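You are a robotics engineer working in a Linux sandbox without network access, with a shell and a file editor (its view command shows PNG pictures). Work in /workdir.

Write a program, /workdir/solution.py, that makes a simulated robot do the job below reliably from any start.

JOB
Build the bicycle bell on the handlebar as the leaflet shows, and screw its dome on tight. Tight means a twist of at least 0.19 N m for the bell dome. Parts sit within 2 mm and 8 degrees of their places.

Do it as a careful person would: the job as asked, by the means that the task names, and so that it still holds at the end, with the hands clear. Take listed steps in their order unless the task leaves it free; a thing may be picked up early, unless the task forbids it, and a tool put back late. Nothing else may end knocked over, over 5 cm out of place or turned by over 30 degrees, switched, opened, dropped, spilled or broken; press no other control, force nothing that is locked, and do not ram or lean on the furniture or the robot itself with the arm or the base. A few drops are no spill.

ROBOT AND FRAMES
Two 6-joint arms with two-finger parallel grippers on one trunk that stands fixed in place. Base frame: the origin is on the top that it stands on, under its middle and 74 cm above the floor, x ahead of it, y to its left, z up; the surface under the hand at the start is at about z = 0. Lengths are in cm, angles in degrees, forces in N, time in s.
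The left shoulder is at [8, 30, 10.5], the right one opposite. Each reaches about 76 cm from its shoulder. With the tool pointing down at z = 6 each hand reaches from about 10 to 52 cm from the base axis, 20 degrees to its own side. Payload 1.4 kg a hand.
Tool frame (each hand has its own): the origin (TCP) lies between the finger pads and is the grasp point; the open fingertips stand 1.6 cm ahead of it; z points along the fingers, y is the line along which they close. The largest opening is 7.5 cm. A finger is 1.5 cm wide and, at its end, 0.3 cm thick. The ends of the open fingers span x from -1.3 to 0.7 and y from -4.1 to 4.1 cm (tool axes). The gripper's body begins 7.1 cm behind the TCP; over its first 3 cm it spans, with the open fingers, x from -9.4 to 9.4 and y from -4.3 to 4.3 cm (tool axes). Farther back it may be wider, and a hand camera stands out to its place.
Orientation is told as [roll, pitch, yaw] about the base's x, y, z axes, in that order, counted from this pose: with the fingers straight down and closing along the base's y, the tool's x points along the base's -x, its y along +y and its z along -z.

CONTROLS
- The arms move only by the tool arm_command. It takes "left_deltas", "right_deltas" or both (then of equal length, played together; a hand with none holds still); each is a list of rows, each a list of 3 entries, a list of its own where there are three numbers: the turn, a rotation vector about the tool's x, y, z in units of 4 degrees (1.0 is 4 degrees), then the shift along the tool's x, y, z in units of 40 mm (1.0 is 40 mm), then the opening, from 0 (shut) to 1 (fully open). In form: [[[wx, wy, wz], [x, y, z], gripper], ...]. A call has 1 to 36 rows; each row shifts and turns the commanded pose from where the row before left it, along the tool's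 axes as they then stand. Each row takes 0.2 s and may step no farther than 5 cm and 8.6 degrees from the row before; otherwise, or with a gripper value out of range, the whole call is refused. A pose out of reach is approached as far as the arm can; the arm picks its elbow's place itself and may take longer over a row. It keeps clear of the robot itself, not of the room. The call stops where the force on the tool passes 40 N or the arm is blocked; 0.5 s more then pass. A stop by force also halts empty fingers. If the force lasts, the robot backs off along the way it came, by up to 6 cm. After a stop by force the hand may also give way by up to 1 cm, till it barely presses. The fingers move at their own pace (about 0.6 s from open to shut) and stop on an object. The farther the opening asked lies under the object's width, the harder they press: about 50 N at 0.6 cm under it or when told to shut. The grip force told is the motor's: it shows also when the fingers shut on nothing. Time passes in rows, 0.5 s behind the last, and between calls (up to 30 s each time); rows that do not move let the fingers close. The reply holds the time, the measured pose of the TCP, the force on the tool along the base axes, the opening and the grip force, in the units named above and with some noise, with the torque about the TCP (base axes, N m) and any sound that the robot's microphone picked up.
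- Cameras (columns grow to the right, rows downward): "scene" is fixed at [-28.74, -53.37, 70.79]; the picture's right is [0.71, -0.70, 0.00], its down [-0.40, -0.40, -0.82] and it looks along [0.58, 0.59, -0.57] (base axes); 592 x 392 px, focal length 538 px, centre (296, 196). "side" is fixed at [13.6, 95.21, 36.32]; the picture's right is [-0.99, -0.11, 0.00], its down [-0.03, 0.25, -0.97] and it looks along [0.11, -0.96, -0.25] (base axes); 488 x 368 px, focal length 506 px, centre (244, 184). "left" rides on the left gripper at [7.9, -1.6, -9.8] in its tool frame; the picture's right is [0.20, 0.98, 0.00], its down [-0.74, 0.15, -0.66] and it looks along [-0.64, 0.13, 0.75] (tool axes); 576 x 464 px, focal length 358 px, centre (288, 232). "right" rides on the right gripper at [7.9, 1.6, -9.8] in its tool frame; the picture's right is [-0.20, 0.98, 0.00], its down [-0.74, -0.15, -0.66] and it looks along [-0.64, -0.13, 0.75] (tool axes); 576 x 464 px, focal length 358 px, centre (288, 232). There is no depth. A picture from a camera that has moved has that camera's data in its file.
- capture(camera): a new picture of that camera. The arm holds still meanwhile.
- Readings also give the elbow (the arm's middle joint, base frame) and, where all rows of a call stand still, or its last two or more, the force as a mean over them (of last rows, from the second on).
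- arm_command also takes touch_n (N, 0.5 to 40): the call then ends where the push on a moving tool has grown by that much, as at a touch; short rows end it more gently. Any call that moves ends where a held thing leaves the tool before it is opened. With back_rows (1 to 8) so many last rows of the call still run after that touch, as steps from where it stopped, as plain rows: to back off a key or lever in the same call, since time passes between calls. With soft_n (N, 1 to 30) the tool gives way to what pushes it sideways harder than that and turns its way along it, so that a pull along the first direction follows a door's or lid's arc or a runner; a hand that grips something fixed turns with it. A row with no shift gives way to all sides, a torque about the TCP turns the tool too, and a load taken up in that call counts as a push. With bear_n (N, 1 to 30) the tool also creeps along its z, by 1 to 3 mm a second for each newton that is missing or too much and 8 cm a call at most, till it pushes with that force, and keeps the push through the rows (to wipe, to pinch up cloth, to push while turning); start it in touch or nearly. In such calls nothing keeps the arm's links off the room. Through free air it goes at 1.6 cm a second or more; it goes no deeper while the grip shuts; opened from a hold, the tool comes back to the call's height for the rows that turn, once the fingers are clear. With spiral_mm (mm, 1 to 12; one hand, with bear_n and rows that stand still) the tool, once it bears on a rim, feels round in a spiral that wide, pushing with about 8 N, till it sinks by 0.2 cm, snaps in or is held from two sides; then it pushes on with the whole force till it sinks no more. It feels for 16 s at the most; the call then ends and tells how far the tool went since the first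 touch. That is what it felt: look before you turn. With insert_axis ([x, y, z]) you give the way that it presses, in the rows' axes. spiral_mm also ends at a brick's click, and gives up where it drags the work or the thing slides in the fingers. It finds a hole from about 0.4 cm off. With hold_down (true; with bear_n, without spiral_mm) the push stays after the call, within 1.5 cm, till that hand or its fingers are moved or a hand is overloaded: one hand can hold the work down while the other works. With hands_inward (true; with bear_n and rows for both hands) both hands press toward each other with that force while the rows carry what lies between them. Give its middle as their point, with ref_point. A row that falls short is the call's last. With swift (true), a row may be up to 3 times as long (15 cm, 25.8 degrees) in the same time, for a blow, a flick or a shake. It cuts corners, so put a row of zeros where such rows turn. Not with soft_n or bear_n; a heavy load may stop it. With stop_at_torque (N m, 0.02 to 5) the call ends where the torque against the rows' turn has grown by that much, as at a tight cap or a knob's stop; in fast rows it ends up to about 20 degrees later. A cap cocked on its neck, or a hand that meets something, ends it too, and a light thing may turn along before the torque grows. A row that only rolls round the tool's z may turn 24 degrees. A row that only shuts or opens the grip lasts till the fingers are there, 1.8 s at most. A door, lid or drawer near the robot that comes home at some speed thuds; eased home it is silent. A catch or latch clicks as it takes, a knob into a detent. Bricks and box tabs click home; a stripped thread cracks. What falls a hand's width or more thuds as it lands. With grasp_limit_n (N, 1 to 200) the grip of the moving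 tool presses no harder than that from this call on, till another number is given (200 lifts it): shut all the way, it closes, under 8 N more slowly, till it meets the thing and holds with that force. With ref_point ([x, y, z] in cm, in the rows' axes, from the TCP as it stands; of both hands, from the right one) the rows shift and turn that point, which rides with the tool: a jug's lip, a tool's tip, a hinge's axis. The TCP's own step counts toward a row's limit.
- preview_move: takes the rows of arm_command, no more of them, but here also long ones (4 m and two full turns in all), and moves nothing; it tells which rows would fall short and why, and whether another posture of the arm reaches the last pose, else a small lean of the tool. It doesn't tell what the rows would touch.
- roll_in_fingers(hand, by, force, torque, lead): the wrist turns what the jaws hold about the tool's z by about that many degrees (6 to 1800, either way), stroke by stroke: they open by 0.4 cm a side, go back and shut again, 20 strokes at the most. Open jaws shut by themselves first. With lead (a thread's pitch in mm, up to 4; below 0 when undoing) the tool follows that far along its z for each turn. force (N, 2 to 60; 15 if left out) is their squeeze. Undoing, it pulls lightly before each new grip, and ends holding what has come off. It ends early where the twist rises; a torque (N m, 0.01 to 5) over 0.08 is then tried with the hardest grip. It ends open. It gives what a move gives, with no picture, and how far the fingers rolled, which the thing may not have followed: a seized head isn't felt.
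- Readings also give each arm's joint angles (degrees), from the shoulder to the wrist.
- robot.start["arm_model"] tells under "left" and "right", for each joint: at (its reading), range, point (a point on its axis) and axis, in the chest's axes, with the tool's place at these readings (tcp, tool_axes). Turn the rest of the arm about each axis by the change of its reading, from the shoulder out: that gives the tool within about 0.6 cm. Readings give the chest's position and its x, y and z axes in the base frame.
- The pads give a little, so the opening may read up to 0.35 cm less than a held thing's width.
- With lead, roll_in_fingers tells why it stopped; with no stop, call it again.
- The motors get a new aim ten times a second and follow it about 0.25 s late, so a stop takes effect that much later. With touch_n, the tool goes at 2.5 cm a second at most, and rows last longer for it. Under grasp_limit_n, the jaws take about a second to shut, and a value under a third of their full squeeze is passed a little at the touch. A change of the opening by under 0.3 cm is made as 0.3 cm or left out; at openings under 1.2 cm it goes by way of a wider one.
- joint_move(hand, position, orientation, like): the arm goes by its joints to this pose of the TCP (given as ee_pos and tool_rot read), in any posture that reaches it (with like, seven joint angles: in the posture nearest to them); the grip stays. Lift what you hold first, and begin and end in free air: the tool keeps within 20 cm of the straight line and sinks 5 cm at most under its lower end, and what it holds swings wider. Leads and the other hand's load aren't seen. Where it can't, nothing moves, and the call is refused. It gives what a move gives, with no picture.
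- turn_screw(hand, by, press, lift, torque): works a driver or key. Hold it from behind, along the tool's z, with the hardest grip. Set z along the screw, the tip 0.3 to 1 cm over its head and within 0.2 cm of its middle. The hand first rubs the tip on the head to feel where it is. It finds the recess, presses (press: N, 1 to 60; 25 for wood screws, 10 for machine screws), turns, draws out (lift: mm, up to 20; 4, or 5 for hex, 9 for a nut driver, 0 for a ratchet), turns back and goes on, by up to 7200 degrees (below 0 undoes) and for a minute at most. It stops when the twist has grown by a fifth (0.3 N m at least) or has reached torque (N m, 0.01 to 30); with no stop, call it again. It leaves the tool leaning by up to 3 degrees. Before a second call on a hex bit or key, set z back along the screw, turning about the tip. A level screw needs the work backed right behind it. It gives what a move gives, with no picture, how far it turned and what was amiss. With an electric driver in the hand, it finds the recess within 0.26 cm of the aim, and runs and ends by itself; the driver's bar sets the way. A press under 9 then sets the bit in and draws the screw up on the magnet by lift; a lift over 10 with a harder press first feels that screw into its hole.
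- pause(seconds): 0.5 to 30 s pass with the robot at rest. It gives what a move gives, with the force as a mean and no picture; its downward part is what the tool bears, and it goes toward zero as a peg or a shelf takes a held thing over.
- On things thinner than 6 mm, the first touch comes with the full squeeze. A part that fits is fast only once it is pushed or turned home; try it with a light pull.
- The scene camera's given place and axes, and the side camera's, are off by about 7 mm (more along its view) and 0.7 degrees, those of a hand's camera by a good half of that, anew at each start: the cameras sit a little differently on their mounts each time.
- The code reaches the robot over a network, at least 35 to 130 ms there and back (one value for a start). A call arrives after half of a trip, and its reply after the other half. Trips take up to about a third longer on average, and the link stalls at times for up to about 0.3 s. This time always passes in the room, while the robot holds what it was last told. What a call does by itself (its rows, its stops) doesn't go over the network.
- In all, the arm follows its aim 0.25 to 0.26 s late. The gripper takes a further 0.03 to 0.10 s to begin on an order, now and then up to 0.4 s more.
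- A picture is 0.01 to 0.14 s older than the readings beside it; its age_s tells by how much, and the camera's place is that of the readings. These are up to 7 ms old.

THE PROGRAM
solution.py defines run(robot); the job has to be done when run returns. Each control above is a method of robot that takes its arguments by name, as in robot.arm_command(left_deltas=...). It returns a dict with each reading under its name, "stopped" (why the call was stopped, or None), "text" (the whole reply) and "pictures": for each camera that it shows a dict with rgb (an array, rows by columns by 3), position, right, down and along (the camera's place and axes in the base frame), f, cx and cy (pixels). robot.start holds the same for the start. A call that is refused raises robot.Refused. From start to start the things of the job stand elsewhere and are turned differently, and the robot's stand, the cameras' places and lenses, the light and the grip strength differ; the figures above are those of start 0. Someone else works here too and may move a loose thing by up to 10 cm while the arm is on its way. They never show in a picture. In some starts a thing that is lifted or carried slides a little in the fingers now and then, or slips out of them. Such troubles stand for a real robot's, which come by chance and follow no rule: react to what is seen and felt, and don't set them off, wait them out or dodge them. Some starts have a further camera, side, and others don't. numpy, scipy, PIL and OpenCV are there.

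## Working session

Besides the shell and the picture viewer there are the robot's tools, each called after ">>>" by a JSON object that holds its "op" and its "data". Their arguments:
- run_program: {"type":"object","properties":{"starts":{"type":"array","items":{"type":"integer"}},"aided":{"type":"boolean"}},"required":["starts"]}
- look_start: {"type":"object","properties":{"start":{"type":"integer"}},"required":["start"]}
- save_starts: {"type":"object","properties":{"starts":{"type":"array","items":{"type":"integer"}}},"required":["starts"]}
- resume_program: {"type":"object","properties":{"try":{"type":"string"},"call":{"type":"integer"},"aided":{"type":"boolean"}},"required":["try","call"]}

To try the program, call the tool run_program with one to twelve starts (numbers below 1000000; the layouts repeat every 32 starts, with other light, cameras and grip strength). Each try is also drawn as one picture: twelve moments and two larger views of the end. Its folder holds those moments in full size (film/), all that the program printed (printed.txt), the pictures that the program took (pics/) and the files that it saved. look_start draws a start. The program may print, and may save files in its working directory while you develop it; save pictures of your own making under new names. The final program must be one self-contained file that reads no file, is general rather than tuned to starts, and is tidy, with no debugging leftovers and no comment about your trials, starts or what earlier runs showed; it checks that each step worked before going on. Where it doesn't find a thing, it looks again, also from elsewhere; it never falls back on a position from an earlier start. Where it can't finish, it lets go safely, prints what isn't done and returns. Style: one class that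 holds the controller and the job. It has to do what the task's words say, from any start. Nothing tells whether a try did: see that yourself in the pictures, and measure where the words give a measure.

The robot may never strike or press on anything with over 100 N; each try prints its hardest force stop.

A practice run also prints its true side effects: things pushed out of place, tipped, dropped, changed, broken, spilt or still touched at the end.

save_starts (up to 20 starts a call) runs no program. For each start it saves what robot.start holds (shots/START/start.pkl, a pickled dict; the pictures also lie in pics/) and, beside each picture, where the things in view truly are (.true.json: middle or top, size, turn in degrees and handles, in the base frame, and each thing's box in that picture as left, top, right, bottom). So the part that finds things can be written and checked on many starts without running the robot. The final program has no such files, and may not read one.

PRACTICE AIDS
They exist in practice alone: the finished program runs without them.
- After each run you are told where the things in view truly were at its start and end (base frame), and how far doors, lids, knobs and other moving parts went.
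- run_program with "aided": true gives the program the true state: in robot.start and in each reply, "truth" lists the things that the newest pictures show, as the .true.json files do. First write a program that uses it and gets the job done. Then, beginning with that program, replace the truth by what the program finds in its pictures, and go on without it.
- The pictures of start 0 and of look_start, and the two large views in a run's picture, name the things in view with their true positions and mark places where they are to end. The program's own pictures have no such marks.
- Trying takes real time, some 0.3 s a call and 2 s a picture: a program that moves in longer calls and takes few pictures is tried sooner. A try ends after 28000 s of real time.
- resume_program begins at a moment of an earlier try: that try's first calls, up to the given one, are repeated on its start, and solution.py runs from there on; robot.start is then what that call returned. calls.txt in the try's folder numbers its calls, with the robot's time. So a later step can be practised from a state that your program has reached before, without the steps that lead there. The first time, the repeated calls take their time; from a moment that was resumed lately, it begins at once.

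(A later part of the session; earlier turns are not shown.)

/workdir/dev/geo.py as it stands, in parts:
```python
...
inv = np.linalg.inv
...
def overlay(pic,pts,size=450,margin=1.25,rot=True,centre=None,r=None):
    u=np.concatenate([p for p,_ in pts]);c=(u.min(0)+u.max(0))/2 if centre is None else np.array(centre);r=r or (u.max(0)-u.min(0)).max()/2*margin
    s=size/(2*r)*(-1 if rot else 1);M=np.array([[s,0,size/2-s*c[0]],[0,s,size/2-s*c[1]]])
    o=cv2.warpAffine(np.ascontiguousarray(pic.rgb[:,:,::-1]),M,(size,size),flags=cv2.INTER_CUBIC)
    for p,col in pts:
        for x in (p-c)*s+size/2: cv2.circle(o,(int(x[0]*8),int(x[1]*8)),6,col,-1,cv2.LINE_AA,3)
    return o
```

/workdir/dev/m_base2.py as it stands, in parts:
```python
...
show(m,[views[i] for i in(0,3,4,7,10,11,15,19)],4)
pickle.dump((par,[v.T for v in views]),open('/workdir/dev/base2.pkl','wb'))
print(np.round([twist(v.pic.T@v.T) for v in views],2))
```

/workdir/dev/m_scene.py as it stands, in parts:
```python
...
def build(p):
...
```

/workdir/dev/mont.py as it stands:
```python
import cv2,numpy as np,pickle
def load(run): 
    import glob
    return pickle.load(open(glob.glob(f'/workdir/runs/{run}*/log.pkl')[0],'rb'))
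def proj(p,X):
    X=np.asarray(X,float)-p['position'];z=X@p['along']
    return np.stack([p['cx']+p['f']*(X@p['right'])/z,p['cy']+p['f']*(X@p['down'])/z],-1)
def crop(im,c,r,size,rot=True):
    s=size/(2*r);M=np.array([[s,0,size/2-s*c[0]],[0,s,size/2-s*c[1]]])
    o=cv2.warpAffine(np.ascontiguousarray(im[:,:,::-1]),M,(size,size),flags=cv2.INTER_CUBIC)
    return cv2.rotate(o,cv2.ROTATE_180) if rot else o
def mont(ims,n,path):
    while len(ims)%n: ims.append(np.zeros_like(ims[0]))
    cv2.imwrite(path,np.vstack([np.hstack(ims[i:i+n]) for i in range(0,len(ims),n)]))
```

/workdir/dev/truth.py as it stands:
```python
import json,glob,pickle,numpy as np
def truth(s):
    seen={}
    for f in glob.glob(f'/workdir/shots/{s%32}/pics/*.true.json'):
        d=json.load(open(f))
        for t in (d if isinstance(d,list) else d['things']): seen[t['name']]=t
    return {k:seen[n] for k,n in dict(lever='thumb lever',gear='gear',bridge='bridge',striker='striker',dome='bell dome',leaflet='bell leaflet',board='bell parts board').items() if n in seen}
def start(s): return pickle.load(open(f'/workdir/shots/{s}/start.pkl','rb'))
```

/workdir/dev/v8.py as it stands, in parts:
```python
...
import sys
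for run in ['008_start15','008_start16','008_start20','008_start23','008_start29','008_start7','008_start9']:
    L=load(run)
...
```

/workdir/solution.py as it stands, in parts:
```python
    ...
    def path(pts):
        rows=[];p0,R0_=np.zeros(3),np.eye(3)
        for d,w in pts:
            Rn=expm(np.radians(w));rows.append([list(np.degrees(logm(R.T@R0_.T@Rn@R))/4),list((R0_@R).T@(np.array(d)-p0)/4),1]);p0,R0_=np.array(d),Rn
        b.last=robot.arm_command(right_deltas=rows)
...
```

View /workdir/v/a.png

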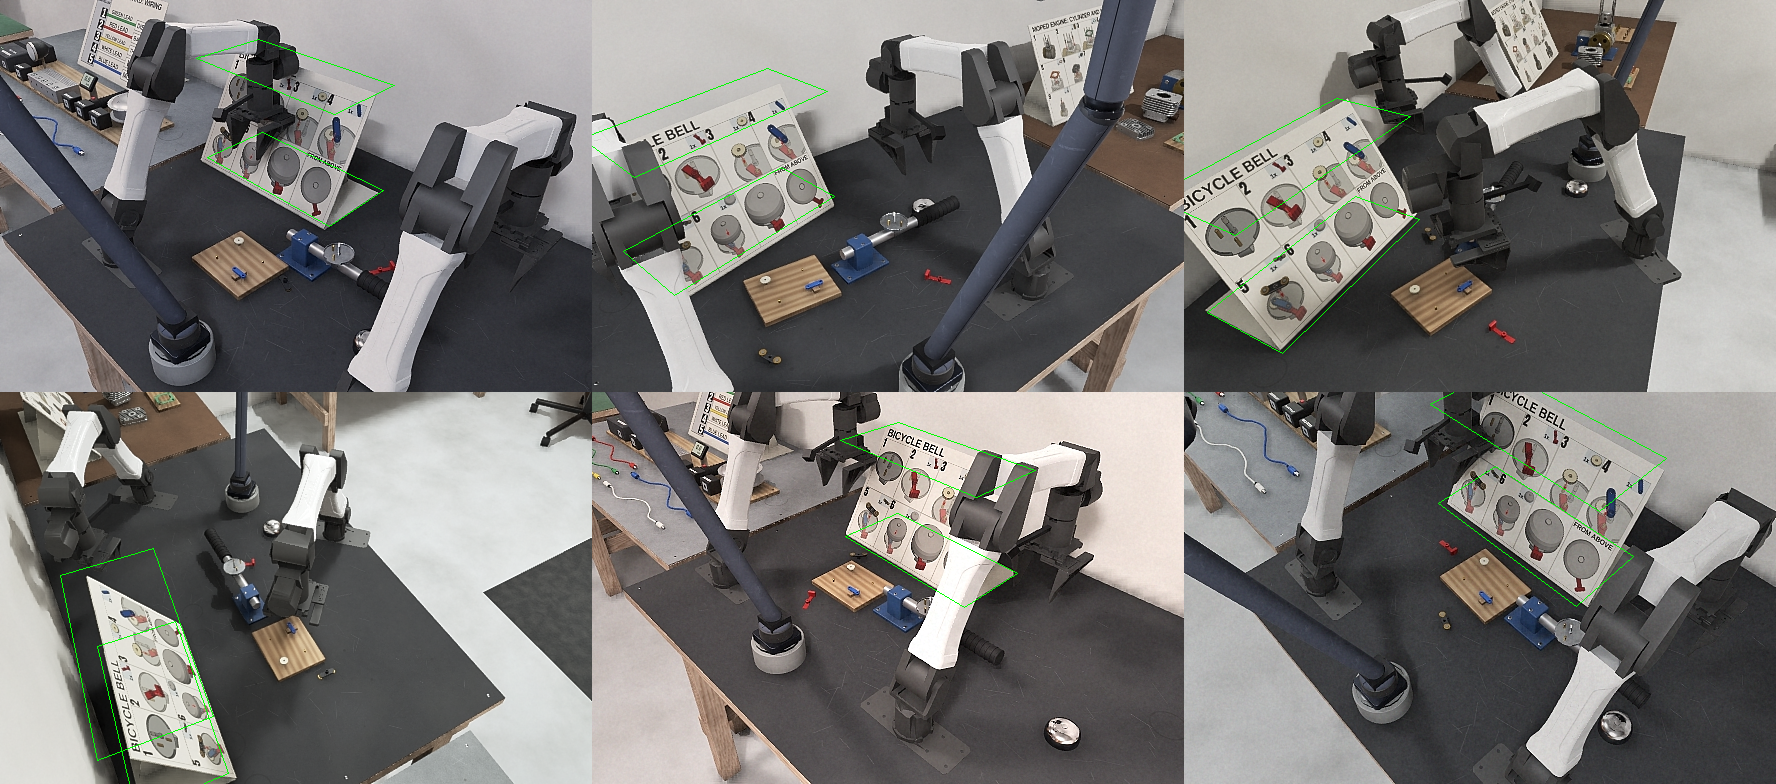

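```bash
cd /workdir/dev; cat m_scene.py m_scene2.py m_fing2.py; python -c "
import pickle;d=pickle.load(open('scene2.pkl','rb'));print(d[0] if isinstance(d,tuple) else type(d))
from truth import *
st=start(0);print(st['arm_model']['right']);print([k for k in st]);print(start(13)['arm_model']['left'])"
```

```text
from shape import *
import m_base
def fingers(w):
    S=[];Z=[(1.6,-.44,.29),(-.6,-2.55,.56),(-1.6,-3.39,.81),(-4.2,-5.41,1.77),(-5.8,-6.5,2.2),(-7.1,-9,2.4)]
    for sg in(1,-1):
        rings=[]
        for z,a,t in Z:
            r=np.array([(a,0),(.564+.013*(1.6-z),0),(.564+.013*(1.6-z),t),(a,.4)])+[0,w/2-.01+.047*(1.6-z)]
            rings.append(level(r if sg>0 else (r*[1,-1])[::-1],z))
        S+=[loft([rings[i+1],rings[i]],'finger',step=.3) for i in range(len(Z)-1)]
    return model(S)
def box(x,y,z0,z1,c,paint,T=None):
    def o(x,y): return np.array([(x,-y+c),(x,y-c),(x-c,y),(-x+c,y),(-x,y-c),(-x,-y+c),(-x+c,-y),(x-c,-y)])
    return loft([level(o(x,y),z0),level(o(x,y),z1-c),level(o(x-c*.99,y-c*.99),z1)],paint,T,step=.15)
def build(p):
    s=p['s'];m=m_base.build({k:(v if k in('a0','a1') else v*s) for k,v in p.items()})
    S=[]
    Tb=pose([0,0,p['yaw']])@pose(shift=[p['bx'],p['by'],0])
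    S.append(prism(rect(-p['px'],p['px'],-p['py'],p['py']),p['z0'],p['z1'],'blue',T=Tb,step=.15))
    S.append(prism(rect(-p['cx'],p['cx'],-p['cy'],p['cy']),p['z1'],p['z2'],'blue',T=Tb,step=.15))
    for a in(-1,1):
        for b in(-1,1): S.append(lathe([(p['sr'],p['z1']),(p['sr'],p['z1']+.02)],'screw',(a*p['sx'],b*p['sy']),T=Tb))
        S.append(lathe([(p['tr'],p['z2']),(p['tr'],p['z2']+.02)],'screw',(a*p['tx'],0),T=Tb))
    Th=Tb@pose([-90,0,0],[0,0,p['hz']])
    S.append(lathe([(p['hr'],-12.6),(p['hr'],p['he'])],'steel',T=Th,step=.15,n=40))
    S.append(lathe([(1.55,-23.5),(1.55,-12.6)],'grip',T=Th,step=3))
    Tw=pose([0,0,p['wa']],[p['wx'],p['wy'],0])
    S.append(prism(rect(-6.2,6.2,-7.5,7.5),p['z0'],p['z0']+1.2,'wood',T=Tw,step=.15))
    m2=model(S);m2.part+=100
    return NS(solids=m.solids+m2.solids,**{k:np.concatenate([getattr(m,k),getattr(m2,k)]) for k in('P','along','N1','N2','paint','hole','part','crease')})
def select(m,e):
    P=m.P[e.k];a=np.degrees(np.arctan2(P[:,1],P[:,0]));a=np.where(a<-150,a+360,a);pt=m.part[e.k]
    return np.where((pt==0)&(P[:,2]>-.01)&(a>-132)&(a<170),0,1)*np.where((pt>56)&(pt<100),2,1)*(m.paint[e.k]!='grip')*np.where((m.paint[e.k]=='blue')|(m.paint[e.k]=='wood'),e.outline*.5*(P[:,2]>-7),1)
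if __name__=='__main__':
    L=load('005');par,Ts=pickle.load(open('base2.pkl','rb'))
    par.update(a0=-132,a1=170,H=2.63,c=.08,s=1.02,yaw=-.9,bx=0,by=8.55,px=3,py=5,z0=-7.6,z1=-7.0,cx=1.6,cy=1.8,z2=-.1,sr=.4,sx=2.25,sy=4.2,tr=.33,tx=1.15,hz=-1.6,hr=1.1,he=3.5,wa=-3.9,wx=-9.2,wy=16.7)
    F=fingers(7.6);views=[]
    from m_fing import tool
    for l,T in zip(L,Ts):
        pic=picture(l['pic']);T=T.copy();T[:3,3]*=1.02;views.append(NS(pic=pic,T=T,screens=[(F,inv(pic.T)@tool(l,'right'))]))
    g=['yaw','by','px','py','z1','cx','cy','z2','sx','sy','tx','hz','wa','wx','wy','z0']
    fit(build,par,g,views,[8,8,8,6,6,5,4],select=select)
    m=fit(build,par,g+['s','sr','tr','hr','he','a0','a1','w','h','pr','ph','lx','ly','gy','cr','ch','r','H','t'],views,[4,3,3,3,2,2,2,1.5,1.5],select=select)
    pickle.dump((par,[v.T for v in views]),open('scene.pkl','wb'))
    mont([overlay(v.pic,[(v.e.u[v.w>0],(0,255,0))],600,centre=(288,260),r=240) for v in [views[i] for i in(5,8,11,14,15,18)]],3,'/workdir/v/a.png')
from m_scene import *
from m_fing import tool
L=load('005');par,Ts=pickle.load(open('scene.pkl','rb'))
F=fingers(7.6);views=[]
for l,T in zip(L,Ts):
    pic=picture(l['pic']);views.append(NS(pic=pic,T=T,screens=[(F,inv(pic.T)@tool(l,'right'))]))
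def tri(X0):
    for rad in(14,6):
        A=np.zeros((3,3));b=np.zeros(3);n=0
        for v in views:
            u=pixels(v.pic,carry(v.T,X0));r=v.pic.rgb.astype(float)
            msk=(r[...,0]>.75*r[...,2])&(r[...,0]>70);msk=cv2.morphologyEx(msk.astype(np.uint8),cv2.MORPH_CLOSE,np.ones((5,5)))
            k,lab,st,c=cv2.connectedComponentsWithStats(msk);ok=(st[:,4]>40)&(st[:,4]<700)&(np.linalg.norm(c-u,axis=1)<rad)
            if ok.sum()!=1: continue
            C=inv(v.T);d=unit(C[:3,:3]@np.r_[(c[ok][0]-v.pic.centre)/v.pic.f,1]);Q=np.eye(3)-np.outer(d,d);A+=Q;b+=Q@C[:3,3];n+=1
        X0=np.linalg.solve(A,b)
    print(n,X0.round(2))
for X in([1.3,8.5,-.6],[-1.1,8.5,-.6],[-2.1,12.7,-6.6],[-2.2,4.5,-6.6],[2.4,12.6,-6.6]): tri(np.array(X))
def select(m,e):
    P=m.P[e.k];a=np.degrees(np.arctan2(P[:,1],P[:,0]));a=np.where(a<-150,a+360,a);pt=m.part[e.k]
    return np.where((pt==0)&(P[:,2]>-.01)&(a>-132)&(a<170),0,1)*np.where((pt>56)&(pt<100),2,1)*(m.paint[e.k]!='grip')*np.where((m.paint[e.k]=='blue'),e.outline*.2*(P[:,2]>-6),1)*np.where(m.paint[e.k]=='wood',P[:,2]>-6.4,1)
par.update(z2=-.6,cx=1.7,cy=1.8,tx=1.2,tr=.33,px=3,py=5,z1=-6.6,t=.1,sr=.4)
g=['yaw','by','z1','cx','cy','z2','sx','sy','tx','hz','wa','wx','wy','z0','s']
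m=fit(build,par,g+['sr','tr','hr','he','a0','a1','w','h','pr','ph','lx','ly','gy','cr','ch','r','H'],views,[4,4,3,3,3,3,3,2,2,2,2,2,2,1.5,1.5],select=select)
pickle.dump((par,[v.T for v in views]),open('scene2.pkl','wb'))
mont([overlay(v.pic,[(v.e.u[v.w>0],(0,255,0))],500,centre=(288,260),r=240) for v in [views[i] for i in(8,14,18)]],3,'/workdir/v/a.png')
from shape import *
from shape import search
from m_fing import tool
import shape
ZS=[1.6,1.0,0.2,-.6,-1.6,-2.9,-4.2]
def finger(p,w):
    S=[]
    for sg in(1,-1):
        rings=[]
        for i,z in enumerate(ZS):
            a,b,t=p[f'a{i}'],p['b']+p['bs']*(1.6-z),p[f't{i}'];s=p['s']
            r=np.array([(a,p['gx']*a),(b,p['gx']*b),(b,t),(a,s+p['gx']*a)])+[0,w/2+p['gap']+p['gz']*(1.6-z)]
            if sg<0: r=(r*[1,-1])[::-1]
            rings.append(level(r,z))
        for i in range(len(ZS)-1):
            s=loft([rings[i+1],rings[i]],'finger',step=.08)
            keep=(np.abs(s.along[:,2])>.3)|(s.P[:,2]>1.59)
            for key in('P','along','N1','N2'): setattr(s,key,getattr(s,key)[keep])
            S.append(s)
    return model(S)
par=dict(b=.3,bs=.07,s=.2,gap=0,gz=.04,gx=0.)
for i,(a,t) in enumerate([(-.6,.25),(-1.1,.33),(-1.7,.43),(-2.3,.52),(-3.0,.75),(-4,1.25),(-5,1.7)]): par.update({f'a{i}':a,f't{i}':t})
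L=load('007');groups=[]
def bright(pic): pic.rgb=(255*(pic.rgb/255.)**.6).astype(np.uint8);return pic
g=NS(views=[(bright(picture(L[i]['pic'])),L[i]['read']['left_gripper_width']) for i in range(8)],own=1);g.T=inv(picture(L[0]['pic']).T)@tool(L[0],'left');g.T0=g.T.copy();NOM=g.T0;groups.append(g)
for i in(12,13,21):
    pic=bright(picture(L[i]['pic']));v=NS(pic=pic,T=inv(pic.T)@tool(L[i],'right'));w=L[i]['read']['right_gripper_width'];coarse(finger(par,w),v,50)
    groups.append(NS(views=[(pic,w)],T=v.T,own=0,T0=v.T.copy()))
free=[k for k in par]
for i in range(1,32):
    st=pickle.load(open(f'/workdir/shots/{i}/start.pkl','rb'))
    pic=bright(picture(st['pictures']['left']))
    if np.median(pic.rgb[150:260,150:420])<140: continue
    v=NS(pic=pic,T=NOM.copy());coarse(finger(par,7.49),v,14);groups.append(NS(views=[(pic,7.49)],T=v.T,T0=NOM,own=1))
print(len(groups))
for it,reach in enumerate([8,8,8,6,6,5,4,4,3,3,2,2,2]):
    n=len(free)+6*len(groups);H=np.eye(n)*1e-2;gr=np.zeros(n);H[:len(free),:len(free)]+=np.eye(len(free))*(300 if it>1 else 1e8);tot=[]
    for gi,g in enumerate(groups):
      ix=np.r_[:len(free),len(free)+6*gi:len(free)+6*gi+6]
      for pic,w in g.views:
        counts=[];geo.FREEZE=lambda c:(counts.append(c),c)[1]
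        m=finger(par,w);dP=[]
        for k in free:
            itr=iter(counts);geo.FREEZE=lambda c:next(itr)
            dP.append((finger({**par,k:par[k]+1e-3},w).P-m.P)/1e-3)
        geo.FREEZE=None
        e=edges(m,pic,g.T);d,wt=search(pic,e,reach);wt=wt/(1+(d/(reach*.3))**2)*e.weight*e.outline
        P=carry(g.T,m.P[e.k]);G=np.c_[e.n,-(e.n*P[:,:2]).sum(1)/P[:,2]]*pic.f/P[:,2:]@g.T[:3,:3]
        J=np.c_[np.array([(G*x[e.k]).sum(1) for x in dP]).T,np.radians(np.cross(m.P[e.k],G)),G]
        H[np.ix_(ix,ix)]+=J.T@(J*wt[:,None]);gr[ix]+=J.T@(wt*d);tot.append(np.sqrt((wt*d*d).sum()/wt.sum()))
      pw=np.array([30]*3+[100,100,100]) if g.own else np.array([3]*3+[10,100,10])
      H[ix[-6:],ix[-6:]]+=pw;gr[ix[-6:]]-=pw*twist(inv(g.T0)@g.T)
    x=np.linalg.solve(H,gr)
    for i,k in enumerate(free): par[k]+=x[i]
    for gi,g in enumerate(groups): y=x[len(free)+6*gi:][:6];g.T=g.T@pose(y[:3],y[3:])
print(np.round(tot,2),{k:round(float(v),3) for k,v in par.items()})
for g in groups: print(np.round(twist(inv(g.T0)@g.T),2))
ims=[]
for gi,vi in((0,0),(0,4),(1,0),(2,0),(3,0),(4,0)):
    pic,w=groups[gi].views[vi];ims.append(overlay(pic,[(edges(finger(par,w),pic,groups[gi].T).u,(0,255,0))],500,1.1))
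mont(ims,3,'/workdir/v/a.png')
{'R': 2.7, 't': 0.1, 'a0': np.float64(-133.01471637637894), 'a1': np.float64(167.0240276324148), 'w': np.float64(0.11308783311336168), 'h': np.float64(0.3194349455453357), 'pr': np.float64(0.17695664250155757), 'ph': np.float64(1.1824650026747954), 'pc': 0.07, 'pd': 0.07, 'lx': np.float64(-1.8326323644206644), 'ly': np.float64(-0.356897806630372), 'gx': np.float64(0.02218138011444366), 'gy': np.float64(1.3066603713316765), 'cr': np.float64(0.34795069829198894), 'ch': np.float64(0.38927243730572403), 'r': np.float64(0.22445948550697536), 'H': np.float64(2.5983740467848038), 'c': 0.08, 's': np.float64(1.0434183470326897), 'yaw': np.float64(-0.9623814392081694), 'bx': 0, 'by': np.float64(8.55024828682375), 'px': 3, 'py': 5, 'z0': np.float64(-7.311928292827819), 'z1': np.float64(-6.452553083080894), 'cx': np.float64(1.7430525692332584), 'cy': np.float64(1.8298042991335364), 'z2': np.float64(-0.6253285466398055), 'sr': np.float64(0.4210926656491276), 'sx': np.float64(2.3275543610051246), 'sy': np.float64(4.125573330410205), 'tr': np.float64(0.3490723858916666), 'tx': np.float64(1.205873903581014), 'hz': np.float64(-2.2316598388584965), 'hr': np.float64(1.1204697075514116), 'he': np.float64(3.922905105508101), 'wa': np.float64(-3.6054107324969498), 'wx': np.float64(-9.230208538857687), 'wy': np.float64(17.14379994343327)}
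{'at': [0.4, 26.54, 0.0, 73.44, 81.65, 89.62, 0.45], 'range': [[-148.0, 173.0], [-88.0, 118.0], [0.0, 0.0], [2.0, 175.0], [-88.0, 88.0], [2.0, 178.0], [-118.0, 118.0]], 'point': [[6.0, -30.0, -4.09], [8.0, -29.98, 0.0], [8.0, -29.98, 0.0], [19.8, -29.9, 23.62], [44.97, -29.72, 25.28], [48.7, -29.7, 17.77], [44.65, -29.71, 14.36]], 'axis': [[0.0, 0.0, 1.0], [-0.007, 1.0, 0.0], [0.0, 0.0, 0.0], [-0.007, 1.0, 0.0], [-0.007, 1.0, 0.0], [-0.9996, -0.007, 0.0286], [-0.0286, 0.0064, -0.9996]], 'slides': [False, False, False, False, False, False, False], 'tcp': [39.88, -29.62, 1.39], 'tool_axes': [[-0.9996, 0.0009, 0.0286], [0.001, 1.0, 0.0063], [-0.0286, 0.0064, -0.9996]]}
['stopped', 'text', 'time_s', 'left_ee_pos', 'left_tool_rot', 'left_force', 'left_wrist_torque', 'left_gripper_width', 'left_finger_force', 'left_joint angles', 'left_elbow', 'right_ee_pos', 'right_tool_rot', 'right_force', 'right_wrist_torque', 'right_gripper_width', 'right_finger_force', 'right_joint angles', 'right_elbow', 'chest position', 'chest axes', 'pictures', 'arm_model']
{'at': [0.39, 25.5, 0.0, 76.96, 78.42, 89.64, 0.41], 'range': [[-148.0, 173.0], [-88.0, 118.0], [0.0, 0.0], [2.0, 175.0], [-88.0, 88.0], [2.0, 178.0], [-118.0, 118.0]], 'point': [[6.0, 30.0, -4.09], [8.0, 29.98, 0.0], [8.0, 29.98, 0.0], [19.37, 29.91, 23.83], [44.58, 29.74, 24.4], [48.42, 29.71, 16.94], [44.42, 29.72, 13.48]], 'axis': [[0.0, 0.0, -1.0], [0.0068, 1.0, 0.0], [0.0, 0.0, 0.0], [0.0068, 1.0, 0.0], [0.0068, 1.0, 0.0], [0.9999, -0.0068, -0.0153], [0.0154, 0.0063, 0.9999]], 'slides': [False, False, False, False, False, False, False], 'tcp': [39.81, 29.63, 0.44], 'tool_axes': [[-0.9999, -0.0003, 0.0154], [-0.0004, 1.0, -0.0063], [-0.0154, -0.0063, -0.9999]]}
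```

```bash
cd /workdir/dev; cat > p1_geometry.py <<'E'
"""Builds the bicycle bell: lever, gear, bridge and striker go on their pins, then the dome is screwed on.

Lengths are in cm, angles in degrees, poses are 4x4 matrices in the base frame unless told otherwise.
Things are found and measured by fitting the edges of simple solid models to the hand cameras' pictures.
"""
from itertools import product
from types import SimpleNamespace as NS

import cv2
import numpy as np
from numpy.linalg import inv, norm
from scipy.optimize import least_squares
from scipy.spatial.transform import Rotation

# ---------------------------------------------------------------------------------------------- poses

X, Y, Z = np.eye(3)


def unit(v):
    return v / np.maximum(norm(v, axis=-1, keepdims=True), 1e-12)


def pose(turn=(0, 0, 0), shift=(0, 0, 0)):
    """The pose with this rotation vector and shift; both may be stacked."""
    turn, shift = np.broadcast_arrays(np.array(turn, float), np.array(shift, float))
    T = np.zeros(turn.shape[:-1] + (4, 4))
    T[..., :3, :3] = Rotation.from_rotvec(turn.reshape(-1, 3), degrees=True).as_matrix().reshape(turn.shape + (3,))
    T[..., :3, 3] = shift
    T[..., 3, 3] = 1
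    return T


def twist(T):
    """The rotation vector and the shift of a pose, as six numbers."""
    turn = Rotation.from_matrix(T[..., :3, :3].reshape(-1, 3, 3)).as_rotvec(degrees=True)
    return np.concatenate([turn.reshape(T.shape[:-2] + (3,)), T[..., :3, 3]], -1)


def nudged(T, step):
    """T turned about its own origin and shifted, both along the outer axes."""
    out = pose(step[..., :3]) @ T
    out[..., :3, 3] = T[..., :3, 3] + step[..., 3:]
    return out


def gap(goal, T):
    """The step that nudges T to the goal."""
    return np.concatenate([twist(goal @ inv(T))[..., :3], goal[..., :3, 3] - T[..., :3, 3]], -1)


def shifted(T, shift):
    return pose(shift=shift) @ T


def carry(T, points):
    points = np.asarray(points, float)
    moved = points @ np.swapaxes(T[..., :3, :3], -1, -2)
    return moved + (T[..., None, :3, 3] if points.ndim > 1 else T[..., :3, 3])


def angle(a, b):
    return np.degrees(np.arccos(np.clip((unit(a) * unit(b)).sum(-1), -1, 1)))


def heading(v):
    return np.degrees(np.arctan2(v[..., 1], v[..., 0]))


def wrap(degrees):
    return (degrees + 180) % 360 - 180


# --------------------------------------------------------------------------------------------- shapes

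def arc(radius, start=0, end=360, count=20, at=(0, 0)):
    a = np.radians(np.linspace(start, end, count, endpoint=end - start < 360))
    return np.c_[np.cos(a), np.sin(a)] * radius + at


def oblong(x, y, corner=0., at=(0, 0)):
    """A rectangle of these half sizes with rounded corners."""
    return np.concatenate([arc(max(corner, 1e-3), 90 * i, 90 * i + 90, 5 if corner > .2 else 2,
                               (sx * (x - corner - 1e-3), sy * (y - corner - 1e-3)))
                           for i, (sx, sy) in enumerate([(1, 1), (-1, 1), (-1, -1), (1, -1)])]) + at


def loft(layers, paint, T=np.eye(4), kind='solid', trust=1., step=.07):
    """A body through outlines at rising heights, with points strewn along its edges.

    A 'solid' is convex, hides what is behind it and is in the way; a 'hole' and a 'trim' only show edges.
    """
    V = carry(T, [np.c_[outline, np.full(len(outline), z)] for outline, z in layers])
    W = np.roll(V, -1, 1)
    sides = unit(np.cross(W[1:] - V[:-1], V[1:] - W[:-1])) * (-1 if kind == 'hole' else 1)
    caps = np.array([-T[:3, 2], T[:3, 2]])
    faces = np.concatenate([np.broadcast_to(caps[0], V[:1].shape), sides, np.broadcast_to(caps[1], V[:1].shape)])

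    def flat(*arrays):
        return np.concatenate([a.reshape(-1, 3) for a in arrays])

    starts, spans = flat(V, V[:-1]), flat(W - V, V[1:] - V[:-1])
    counts = np.ceil(norm(spans, axis=1) / step - .1).astype(int)
    edge = np.repeat(np.arange(len(counts)), counts)
    share = np.concatenate([(np.arange(n) + .5) / n for n in counts if n])
    normals = flat(sides, caps)
    return NS(kind=kind, corners=flat(V), normals=normals, offsets=(normals * flat(V[:-1], V[[0, -1], 0])).sum(1),
              points=starts[edge] + spans[edge] * share[:, None], runs=spans[edge] / counts[edge, None],
              face_a=flat(faces[:-1], np.roll(sides, 1, 1))[edge], face_b=flat(faces[1:], sides)[edge],
              paint=np.full(len(edge), PAINTS.index(paint)), trust=np.full(len(edge), trust),
              hole=np.full(len(edge), kind == 'hole'))


def prism(outline, low, high, paint, **options):
    return loft([(outline, low), (outline, high)], paint, **options)


def lathe(profile, paint, at=(0, 0), **options):
    return loft([(arc(r, count=36 if profile[0][0] > .9 else 16, at=at), z) for r, z in profile], paint, **options)


def disc(radius, low, high, paint, at=(0, 0), **options):
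    return lathe([(radius, low), (radius, high)], paint, at, **options)


def bore(radius, low, high, at=(0, 0)):
    return disc(radius, low, high, 'plain', at, kind='hole')


def shape(*bodies):
    whole = NS(solids=[b for b in bodies if b.kind == 'solid'])
    for key in ('corners', 'points', 'runs', 'face_a', 'face_b', 'paint', 'trust', 'hole'):
        setattr(whole, key, np.concatenate([getattr(b, key) for b in bodies]))
    whole.crease = (whole.face_a * whole.face_b).sum(1) < .6
    return whole


PAINTS = ['plain', 'red', 'blue', 'brass', 'wood', 'ivory', 'dark', 'bright']
E
cat > p3_vision.py <<'E'


# --------------------------------------------------------------------------------------------- vision

def ramp(value, low, high):
    return np.clip((value - low) / (high - low), 0, 1)


def picture(shot, T=None):
    """A picture made ready for fitting: its tone, how much each pixel looks like each paint, and its camera."""
    rgb = shot['rgb'].astype(np.float32)
    r, g, b = np.moveaxis(cv2.GaussianBlur(rgb, (0, 0), .8), 2, 0)
    light = (r + g + b) / 3 + 10
    warm = ramp((r - b) / light, .14, .3)
    red = ramp((r - np.maximum(g, b)) / light, .4, .75)
    tints = [0 * r, red, ramp((b - np.maximum(r, g)) / light, .2, .42), ramp((np.minimum(r, g) - b) / light, .25, .5),
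             warm * (1 - red), (1 - warm) * ramp(np.minimum(r, b), 70, 120), ramp(light, 110, 60),
             ramp(np.minimum(r, b), 70, 120)]
    if T is None:
        T = pose(shift=shot['position'])
        T[:3, :3] = Rotation.from_matrix(np.transpose([shot['right'], shot['down'], shot['along']])).as_matrix()
    return NS(tone=cv2.GaussianBlur(np.sqrt(rgb + 4), (0, 0), .6), tints=np.array(tints), T=T, f=shot['f'],
              centre=np.array([shot['cx'], shot['cy']]) - .5, size=np.array(rgb.shape[1::-1]), screens=[])


def project(pic, points):
    seen = carry(inv(pic.T), points)
    return seen[..., :2] / np.maximum(seen[..., 2:], 1e-3) * pic.f + pic.centre


def framed(pic, pixels, border=3):
    return ((pixels > border) & (pixels < pic.size - 1 - border)).all(-1)


def cast(pic, pixel, height):
    """Where the ray through a pixel comes down to this height."""
    ray = pic.T[:3, :3] @ np.r_[(pixel - pic.centre) / pic.f, 1]
    return pic.T[:3, 3] + ray * (height - pic.T[2, 3]) / min(ray[2], -1e-3)


def hidden(placed, eye, points, slack):
    """Which points lie behind or inside the placed shapes, these grown by the slack."""
    out = np.zeros(len(points), bool)
    for body, T in placed:
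        back = inv(T)
        start, ends = carry(back, eye), carry(back, points)
        for solid in body.solids:
            a = solid.normals @ start - solid.offsets - slack
            b = ends @ solid.normals.T - solid.offsets - slack
            near = ~((a > 0) & (b > 0)).any(1)
            b = b[near]
            cross = a / np.where(a == b, 1e-9, a - b)
            out[near] |= np.where(a > 0, cross, 0).max(1) < np.where(b > 0, cross, 1).min(1)
    return out


def edges(body, T, pic, screens=(), stride=1):
    """The edge points of a shape that the picture should show, with their pixels and outward directions."""
    eye = carry(inv(T), pic.T[:3, 3])
    rays = eye - body.points
    front_a, front_b = (body.face_a * rays).sum(1) > 0, (body.face_b * rays).sum(1) > 0
    outline = (front_a != front_b) & ~body.hole
    k = np.flatnonzero(outline | body.crease & (front_a | front_b))[::stride]
    k = k[~hidden([(body, np.eye(4))], eye, body.points[k], -.012)]
    points = carry(T, body.points[k])
    pixels = project(pic, points)
    run = project(pic, carry(T, body.points[k] + body.runs[k])) - pixels
    normals = unit(run[:, ::-1] * [1, -1])
    outward = project(pic, carry(T, body.points[k] + .01 * (body.face_a[k] + body.face_b[k]))) - pixels
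    normals *= np.where((normals * outward).sum(1, keepdims=True) < 0, -1, 1)
    weight = np.minimum(norm(run, axis=1), 6) * body.trust[k] * np.where(outline[k] | body.hole[k], 1, .4)
    shown = framed(pic, pixels) & ~hidden([*pic.screens, *screens], pic.T[:3, 3], points, .06)
    return NS(points=points[shown], pixels=pixels[shown], normals=normals[shown], weight=weight[shown],
              paint=(body.paint[k] * outline[k])[shown], share=weight[shown].sum() / max(weight.sum(), 1e-9))


def tint_at(pic, paint, pixels):
    column, row = np.moveaxis(np.clip(np.rint(pixels).astype(int), 0, pic.size - 1), -1, 0)
    return pic.tints[paint, row, column]


def tone_at(pic, pixels):
    return cv2.remap(pic.tone, pixels.astype(np.float32), None, cv2.INTER_LINEAR, borderMode=cv2.BORDER_REPLICATE)


def probe(pic, edge, reach):
    """How far outward of each edge point the likeliest edge of the picture lies, and how clear it is."""
    steps = np.arange(-reach - .5, reach + .51, .25)
    line = edge.pixels[:, None] + steps[:, None] * edge.normals[:, None]
    aside = edge.normals[:, None, ::-1] * [.7, -.7]
    profile = (tone_at(pic, line - aside) + tone_at(pic, line) + tone_at(pic, line + aside)) / 3
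    slope, steps, line = norm(profile[:, 4:] - profile[:, :-4], axis=2), steps[2:-2], line[:, 2:-2]
    peak = np.pad((slope[:, 1:-1] >= slope[:, 2:]) & (slope[:, 1:-1] > slope[:, :-2]), ((0, 0), (1, 1)))
    across, paint = 2 * edge.normals[:, None], edge.paint[:, None]
    parting = tint_at(pic, paint, line - across) - tint_at(pic, paint, line + across)
    merit = peak * np.minimum(slope, 2) * (1 + 2 * parting).clip(.3) * np.exp(-.5 * (steps / (.6 * reach)) ** 2)
    i, j = np.arange(len(merit)), merit.argmax(1).clip(2, len(steps) - 3)
    before, top, after = slope[i, j - 2], slope[i, j], slope[i, j + 2]
    between = np.clip(.25 * (before - after) / np.minimum(before - 2 * top + after, -1e-6), -.25, .25)
    return steps[j] + between, np.minimum(top, 1) ** 2 * (merit.max(1) > .15)


def fit(body, T, pic, spread, reaches=(4, 3, 2, 1.5), screens=(), expected=None):
    """The pose near T whose edges lie on the picture's; spread is how far it may be from the expected one."""
    expected = T if expected is None else expected
    stiffness = np.diag(1 / np.square(spread))
    for reach in reaches:
        edge = edges(body, T, pic, screens)
        if len(edge.points) < 12:
            return NS(T=T, match=0., share=0., sureness=0 * stiffness)
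        miss, clear = probe(pic, edge, reach)
        weight = edge.weight * clear / (1 + (miss / (.3 * reach)) ** 2) / max(reach, 2)
        seen = carry(inv(pic.T), edge.points)
        by_shift = (np.c_[edge.normals, -(edge.normals * seen[:, :2]).sum(1) / seen[:, 2]]
                    * pic.f / seen[:, 2:]) @ pic.T[:3, :3].T
        J = np.c_[np.radians(np.cross(edge.points - T[:3, 3], by_shift)), by_shift]
        sureness = J.T @ (J * weight[:, None])
        step = np.linalg.solve(sureness + stiffness, J.T @ (weight * miss) + stiffness @ gap(expected, T))
        T = nudged(T, step)
    found = np.average(clear * np.exp(-(miss - J @ step) ** 2), weights=edge.weight)
    painted = (edge.paint > 0) * edge.weight + 1e-9
    inside = np.average(tint_at(pic, edge.paint, edge.pixels - 2 * edge.normals), weights=painted)
    return NS(T=T, match=found * np.sqrt(inside), share=edge.share, sureness=sureness)


def slide(body, T, pic, span, screens=(), width=2.5):
    """Slides a shape level across the picture, up to span pixels, to where its edges fall best."""
    edge = edges(body, T, pic, screens, stride=2 + len(body.points) // 1500)
    if len(edge.points) < 8:
        return 0., T
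    count = int(np.ceil(span / width))
    shifts = np.mgrid[-count:count + 1, -count:count + 1].reshape(2, -1).T * width
    inner, outer = (edge.pixels + shifts[:, None] + side * width * edge.normals for side in (-1, 1))
    contrast = np.minimum(norm(tone_at(pic, inner) - tone_at(pic, outer), axis=2) / 3, 1)
    parting = tint_at(pic, edge.paint, inner) - tint_at(pic, edge.paint, outer)
    scores = np.average(contrast + parting, axis=1, weights=edge.weight) * np.sqrt(edge.share)
    middle = edge.points.mean(0)
    return scores.max(), shifted(T, cast(pic, project(pic, middle) + shifts[scores.argmax()], middle[2]) - middle)
E
cat > fitshapes.py <<'E'
import sys,pickle
sys.path.insert(0,'/workdir/dev')
for f in('p1_geometry.py','p3_vision.py'): exec(open('/workdir/dev/'+f).read())
from mont import load,mont
from geo import overlay
np.set_printoptions(linewidth=200,suppress=True,precision=2)
def pic_of(l): p=picture(l['pic']);p.rgb=l['pic']['rgb'];return p
def joint(build,par,free,views,reaches,stiff=30):
    for reach in reaches:
        m=build(par);n=len(free)+6*len(views);H=np.eye(n)*1e-2;g=np.zeros(n);H[:len(free),:len(free)]+=np.eye(len(free))*stiff;tot=[]
        alt=[]
        for k in free:
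            for h in(1e-4,-1e-4):
                a=build({**par,k:par[k]+h})
                if a.points.shape==m.points.shape: break
            alt.append((a.points-m.points)/h)
        from scipy.spatial import cKDTree
        tree=cKDTree(m.points)
        for vi,v in enumerate(views):
            e=edges(m,v.T,v.pic,getattr(v,'screens',()));d,w=probe(v.pic,e,reach);k=tree.query(carry(inv(v.T),e.points))[1]
            w=w/(1+(d/(reach*.3))**2)*e.weight
            S=carry(inv(v.pic.T),e.points);G=np.c_[e.normals,-(e.normals*S[:,:2]).sum(1)/S[:,2]]*v.pic.f/S[:,2:]@v.pic.T[:3,:3].T
            J=np.c_[np.array([(G@v.T[:3,:3]*x[k]).sum(1) for x in alt]).reshape(len(free),len(S)).T,np.radians(np.cross(e.points-v.T[:3,3],G)),G]
            ix=np.r_[:len(free),len(free)+6*vi:len(free)+6*vi+6]
            H[np.ix_(ix,ix)]+=J.T@(J*w[:,None]);g[ix]+=J.T@(w*d);tot.append(np.sqrt((w*d*d).sum()/w.sum()))
            H[ix[-6:-3],ix[-6:-3]]+=reach**2*.3
        x=np.linalg.solve(H,g)
        for i,k in enumerate(free): par[k]+=x[i]
        for vi,v in enumerate(views): v.T=nudged(v.T,x[len(free)+6*vi:][:6])
    print('rms',np.round(tot,2));print({k:round(float(par[k]),3) for k in free})
    return build(par)
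def init(m,pic,c,rests,span=50):
    best=[]
    for R in rests:
        for yaw in range(0,360,10):
            T=pose([0,0,yaw])@R;P=carry(T,m.corners);T=shifted(T,c-(P.min(0)+P.max(0))/2)
            best.append(slide(m,T,pic,span,width=3.5))
    best.sort(key=lambda b:-b[0]);out=[]
    for s,T in best[:4]:
        out.append(fit(m,T,pic,[8,8,15,2,2,2],(6,6,4,4,3,3,2,1.5)))
    f=max(out,key=lambda f:f.match);print('init',round(best[0][0],2),round(f.match,2),twist(f.T));return NS(pic=pic,T=f.T)
def ov(m,v,size=320):
    u=edges(m,v.T,v.pic).pixels;return overlay(v.pic,[(u[::2],(0,255,0))],size)
def lever(p):
    B=pose([0,0,p['bend']])
    return shape(prism(np.array([(-p['L'],-p['w0']),(0,-p['w1']),(0,p['w1']),(-p['L'],p['w0'])]),0,p['t'],'red'),
      prism(oblong(p['bl']/2,p['w2'],at=(p['bl']/2,0)),0,p['t'],'red',T=B),disc(p['hr'],0,p['hh'],'red'),bore(p['r'],0,p['hh']),
      loft([(oblong(p['pt']-c,p['pw']-c,.12-c,(p['px'],0)),z) for c,z in((.08,p['p0']),(0,p['p0']+.08),(0,p['ph']-.08),(.08,p['ph']))],'red',T=B))
def striker(p):
    return shape(prism(oblong(p['L'],p['w'],p['w']),p['z0'],p['z1'],'dark'),disc(p['pr'],0,p['z0'],'dark',trust=.5),bore(p['r'],0,p['z1']),
      *[b for x in(-p['a'],p['a']) for b in(disc(p['wr'],p['z2'],p['z3'],'brass',(x,0)),disc(p['rr'],p['z3'],p['z4'],'plain',(x,0)))])
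def gear(p): return shape(disc(p['R'],p['z'],.8,'ivory'),bore(p['r'],0,.8),disc(p['pr'],0,p['z'],'plain',trust=.2))
def bridge(p): return shape(prism(oblong(1.3+p['R'],p['R'],p['R']),0,p['h'],'blue'),*[bore(p['r'],0,p['h'],(x,0)) for x in(-1.3,1.3)])
if __name__=='__main__':
    L6=load('006');ims=[]
    par=dict(bend=-4,L=2.16,w0=.52,w1=.48,t=.2,px=2.67,w2=.37,hr=.445,hh=.8,r=.21,pt=.31,pw=.85,ph=1.4,p0=.1,bl=2.6)
    m=lever(par);side=[pose([90,0,0]),pose([-90,0,0])]
    V=[init(m,pic_of(l),np.array([39.3,-10,.7]),[pose()],25) for l in L6[14:21:2]]
    for run,r in(('008_start7',[pose()]),('008_start16',side),('008_start9',side)):
        V+=[init(m,pic_of(l),l['c'],r,40) for l in load(run) if l['tag']=='thumb lever']
    m=joint(lever,par,[k for k in par if k!='px'],V,[3,3,2,2,2,1.5,1.5,1.5]);ims+=[ov(m,v) for v in V[::2]][:10]
    print(np.array([twist(v.T) for v in V]));P=carry(pose([0,0,222.8]),m.corners);print(P.max(0)-P.min(0))
    while len(ims)%5: ims.append(ims[0]*0)
    par=dict(L=2.0,w=.55,z0=.85,z1=1.1,pr=.4,r=.26,a=1.55,wr=.6,z2=1.15,z3=1.3,z4=1.4,rr=.3);m=striker(par);V=[]
    for run,r in(('008_start15',[pose()]),('008_start29',[pose()]),('008_start20',side)):
        V+=[init(m,pic_of(l),l['c'],r,40) for l in load(run) if l['tag']=='striker']
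    m=joint(striker,par,[k for k in par if k!='a'],V,[3,3,2,2,2,1.5,1.5,1.5]);ims+=[ov(m,v) for v in V[:10:2]+V[10:]]
    print(np.array([twist(v.T) for v in V]))
    mont(ims,5,'/workdir/v/a.png')
E
time python fitshapes.py
```

```text
init 1.4 0.76 [ -0.03  -0.74 -24.88  38.74  -9.92  -0.18]
init 1.31 0.9 [  1.41  -0.81 -24.72  39.25  -9.67  -0.17]
init 1.42 0.78 [  2.59  -0.81 -24.52  39.15  -8.82  -0.22]
init 1.35 0.78 [  1.98  -0.41 -24.84  38.59  -8.54  -0.13]
init 1.63 0.81 [ -1.87  -2.56 -76.07  21.77  23.37   1.32]
init 1.59 0.81 [ -0.18  -4.2  -75.93  22.28  23.75   1.33]
init 1.52 0.78 [  1.06  -2.66 -75.76  21.99  24.23   1.23]
init 1.63 0.79 [  2.38  -0.53 -74.93  21.84  24.33   1.4 ]
init 1.5 0.78 [  1.32  -1.32 -75.89  21.53  24.42   1.43]
init 1.53 0.88 [ 63.81 -79.84 -88.19  22.77  -0.99   0.72]
init 1.73 0.88 [ 65.73 -80.62 -87.19  23.61  -1.13   0.64]
init 1.66 0.86 [ 61.98 -81.25 -86.79  23.72  -0.97   1.07]
init 1.6 0.8 [ 63.46 -79.55 -88.01  23.56  -0.12   0.49]
init 1.55 0.75 [ 62.95 -79.82 -86.62  23.58  -0.21   0.62]
init 1.59 0.8 [-60.99  86.39 -89.74  36.82  -3.04   0.04]
init 1.55 0.64 [-61.37  85.47 -91.46  37.05  -2.93  -0.02]
init 1.59 0.71 [-58.38  87.91 -87.96  36.36  -2.02  -0.64]
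init 1.7 0.8 [-63.37  86.4  -89.77  36.25  -2.86  -0.06]
rms [0.34 0.25 0.32 0.29 0.31 0.27 0.31 0.32 0.31 0.2  0.2  0.21 0.23 0.25 0.26 0.3  0.28 0.26]
{'bend': -3.967, 'L': 2.175, 'w0': 0.515, 'w1': 0.465, 't': 0.196, 'w2': 0.357, 'hr': 0.455, 'hh': 0.772, 'r': 0.213, 'pt': 0.295, 'pw': 0.854, 'ph': 1.381, 'p0': 0.036, 'bl': 2.443}
[[ -0.31  -0.41 -25.11  38.74  -9.92  -0.14]
 [  1.47  -0.18 -24.72  39.21  -9.66  -0.04]
 [  2.64  -0.17 -24.3   39.14  -8.83  -0.15]
 [  1.88  -1.54 -25.    38.61  -8.57  -0.05]
 [ -1.62  -2.92 -76.07  21.79  23.38   1.36]
 [ -0.29  -4.28 -75.91  22.28  23.74   1.36]
 [  1.13  -2.52 -75.66  21.95  24.24   1.3 ]
 [  1.53  -1.   -75.36  21.8   24.29   1.46]
 [  0.25  -1.09 -76.13  21.52  24.42   1.44]
 [ 64.81 -79.   -88.86  22.72  -0.94   0.88]
 [ 66.24 -78.82 -88.    23.6   -1.13   0.66]
 [ 60.64 -81.19 -86.72  23.71  -0.97   1.1 ]
 [ 62.99 -80.03 -87.22  23.56  -0.15   0.54]
 [ 64.1  -80.04 -87.8   23.58  -0.23   0.67]
 [-60.96  86.76 -88.76  36.81  -3.03   0.08]
 [-62.39  86.29 -92.    37.05  -2.93   0.01]
 [-59.16  87.63 -87.86  36.36  -2.12  -0.48]
 [-64.5   85.62 -90.2   36.28  -2.88   0.05]]
[4.71 4.3  1.38]
init 0.91 0.59 [  0.18   6.45 -47.15  19.14 -19.08   0.58]
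init 0.95 0.58 [  3.17  -3.25 135.83  18.93 -18.96   0.41]
init 0.95 0.61 [  0.75   3.3  -43.98  18.71 -18.82  -0.02]
init 0.97 0.56 [  1.23  -5.94 -49.33  18.28 -19.72   0.66]
init 1.06 0.6 [ -8.69  -1.63 134.6   18.65 -20.09   0.62]
init 1.1 0.53 [  7.6   -1.51 103.63  26.05  19.42   2.  ]
init 1.17 0.54 [  4.15   3.19 -72.29  25.71  19.93   1.98]
init 1.05 0.58 [  2.81  -5.51 109.66  25.48  19.47   1.53]
init 1.07 0.55 [ -7.49  -2.37 103.37  25.58  18.94   1.43]
init 1.06 0.54 [ -4.63   4.78 104.82  25.55  18.52   1.97]
init 0.93 0.55 [ 52.98 -86.75 -90.9   26.11  -0.64   0.33]
init 0.92 0.29 [-75.68  70.07 -71.33  26.15   1.37   0.24]
init 0.87 0.31 [-65.89  64.36 -67.08  26.67   0.2    0.09]
init 0.98 0.33 [-86.22 -51.75  40.31  26.75   0.07  -1.38]
init 0.89 0.39 [ 44.27 -80.39 -92.56  26.84  -0.49  -0.23]
rms [0.3  0.35 0.33 0.31 0.27 0.33 0.33 0.35 0.34 0.27 0.37 0.34 0.34 0.43 0.38]
{'L': 2.032, 'w': 0.61, 'z0': 0.86, 'z1': 1.095, 'pr': 0.419, 'r': 0.268, 'wr': 0.637, 'z2': 1.253, 'z3': 1.309, 'z4': 1.406, 'rr': 0.292}
[[  0.72   2.64 -46.36  19.37 -19.5   -0.14]
 [  1.11  -0.46 134.54  19.5  -19.19  -0.25]
 [ -2.55   1.79 -45.44  18.8  -18.84  -0.22]
 [ -0.14  -1.23 -47.53  18.24 -19.24   0.09]
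 [ -1.96  -1.64 134.62  18.27 -19.79  -0.14]
 [  1.71  -0.1  105.49  25.96  19.04   1.43]
 [  1.49   0.89 -72.49  25.93  19.3    1.36]
 [  3.22  -2.49 108.76  25.59  19.39   1.25]
 [ -3.48  -2.41 105.68  25.77  19.11   1.14]
 [ -0.44   2.42 106.47  25.58  19.     1.26]
 [ 51.43 -86.74 -90.77  26.21  -0.79  -0.16]
 [-76.3   70.52 -70.72  26.36   1.37  -0.08]
 [-66.98  65.83 -65.18  26.71   0.23  -0.06]
 [-86.71 -53.55  37.17  26.7    0.53  -2.15]
 [ 43.5  -79.38 -91.55  26.86  -0.44  -0.3 ]]
real	0m19.244s
user	0m17.875s
sys	0m1.692s
```

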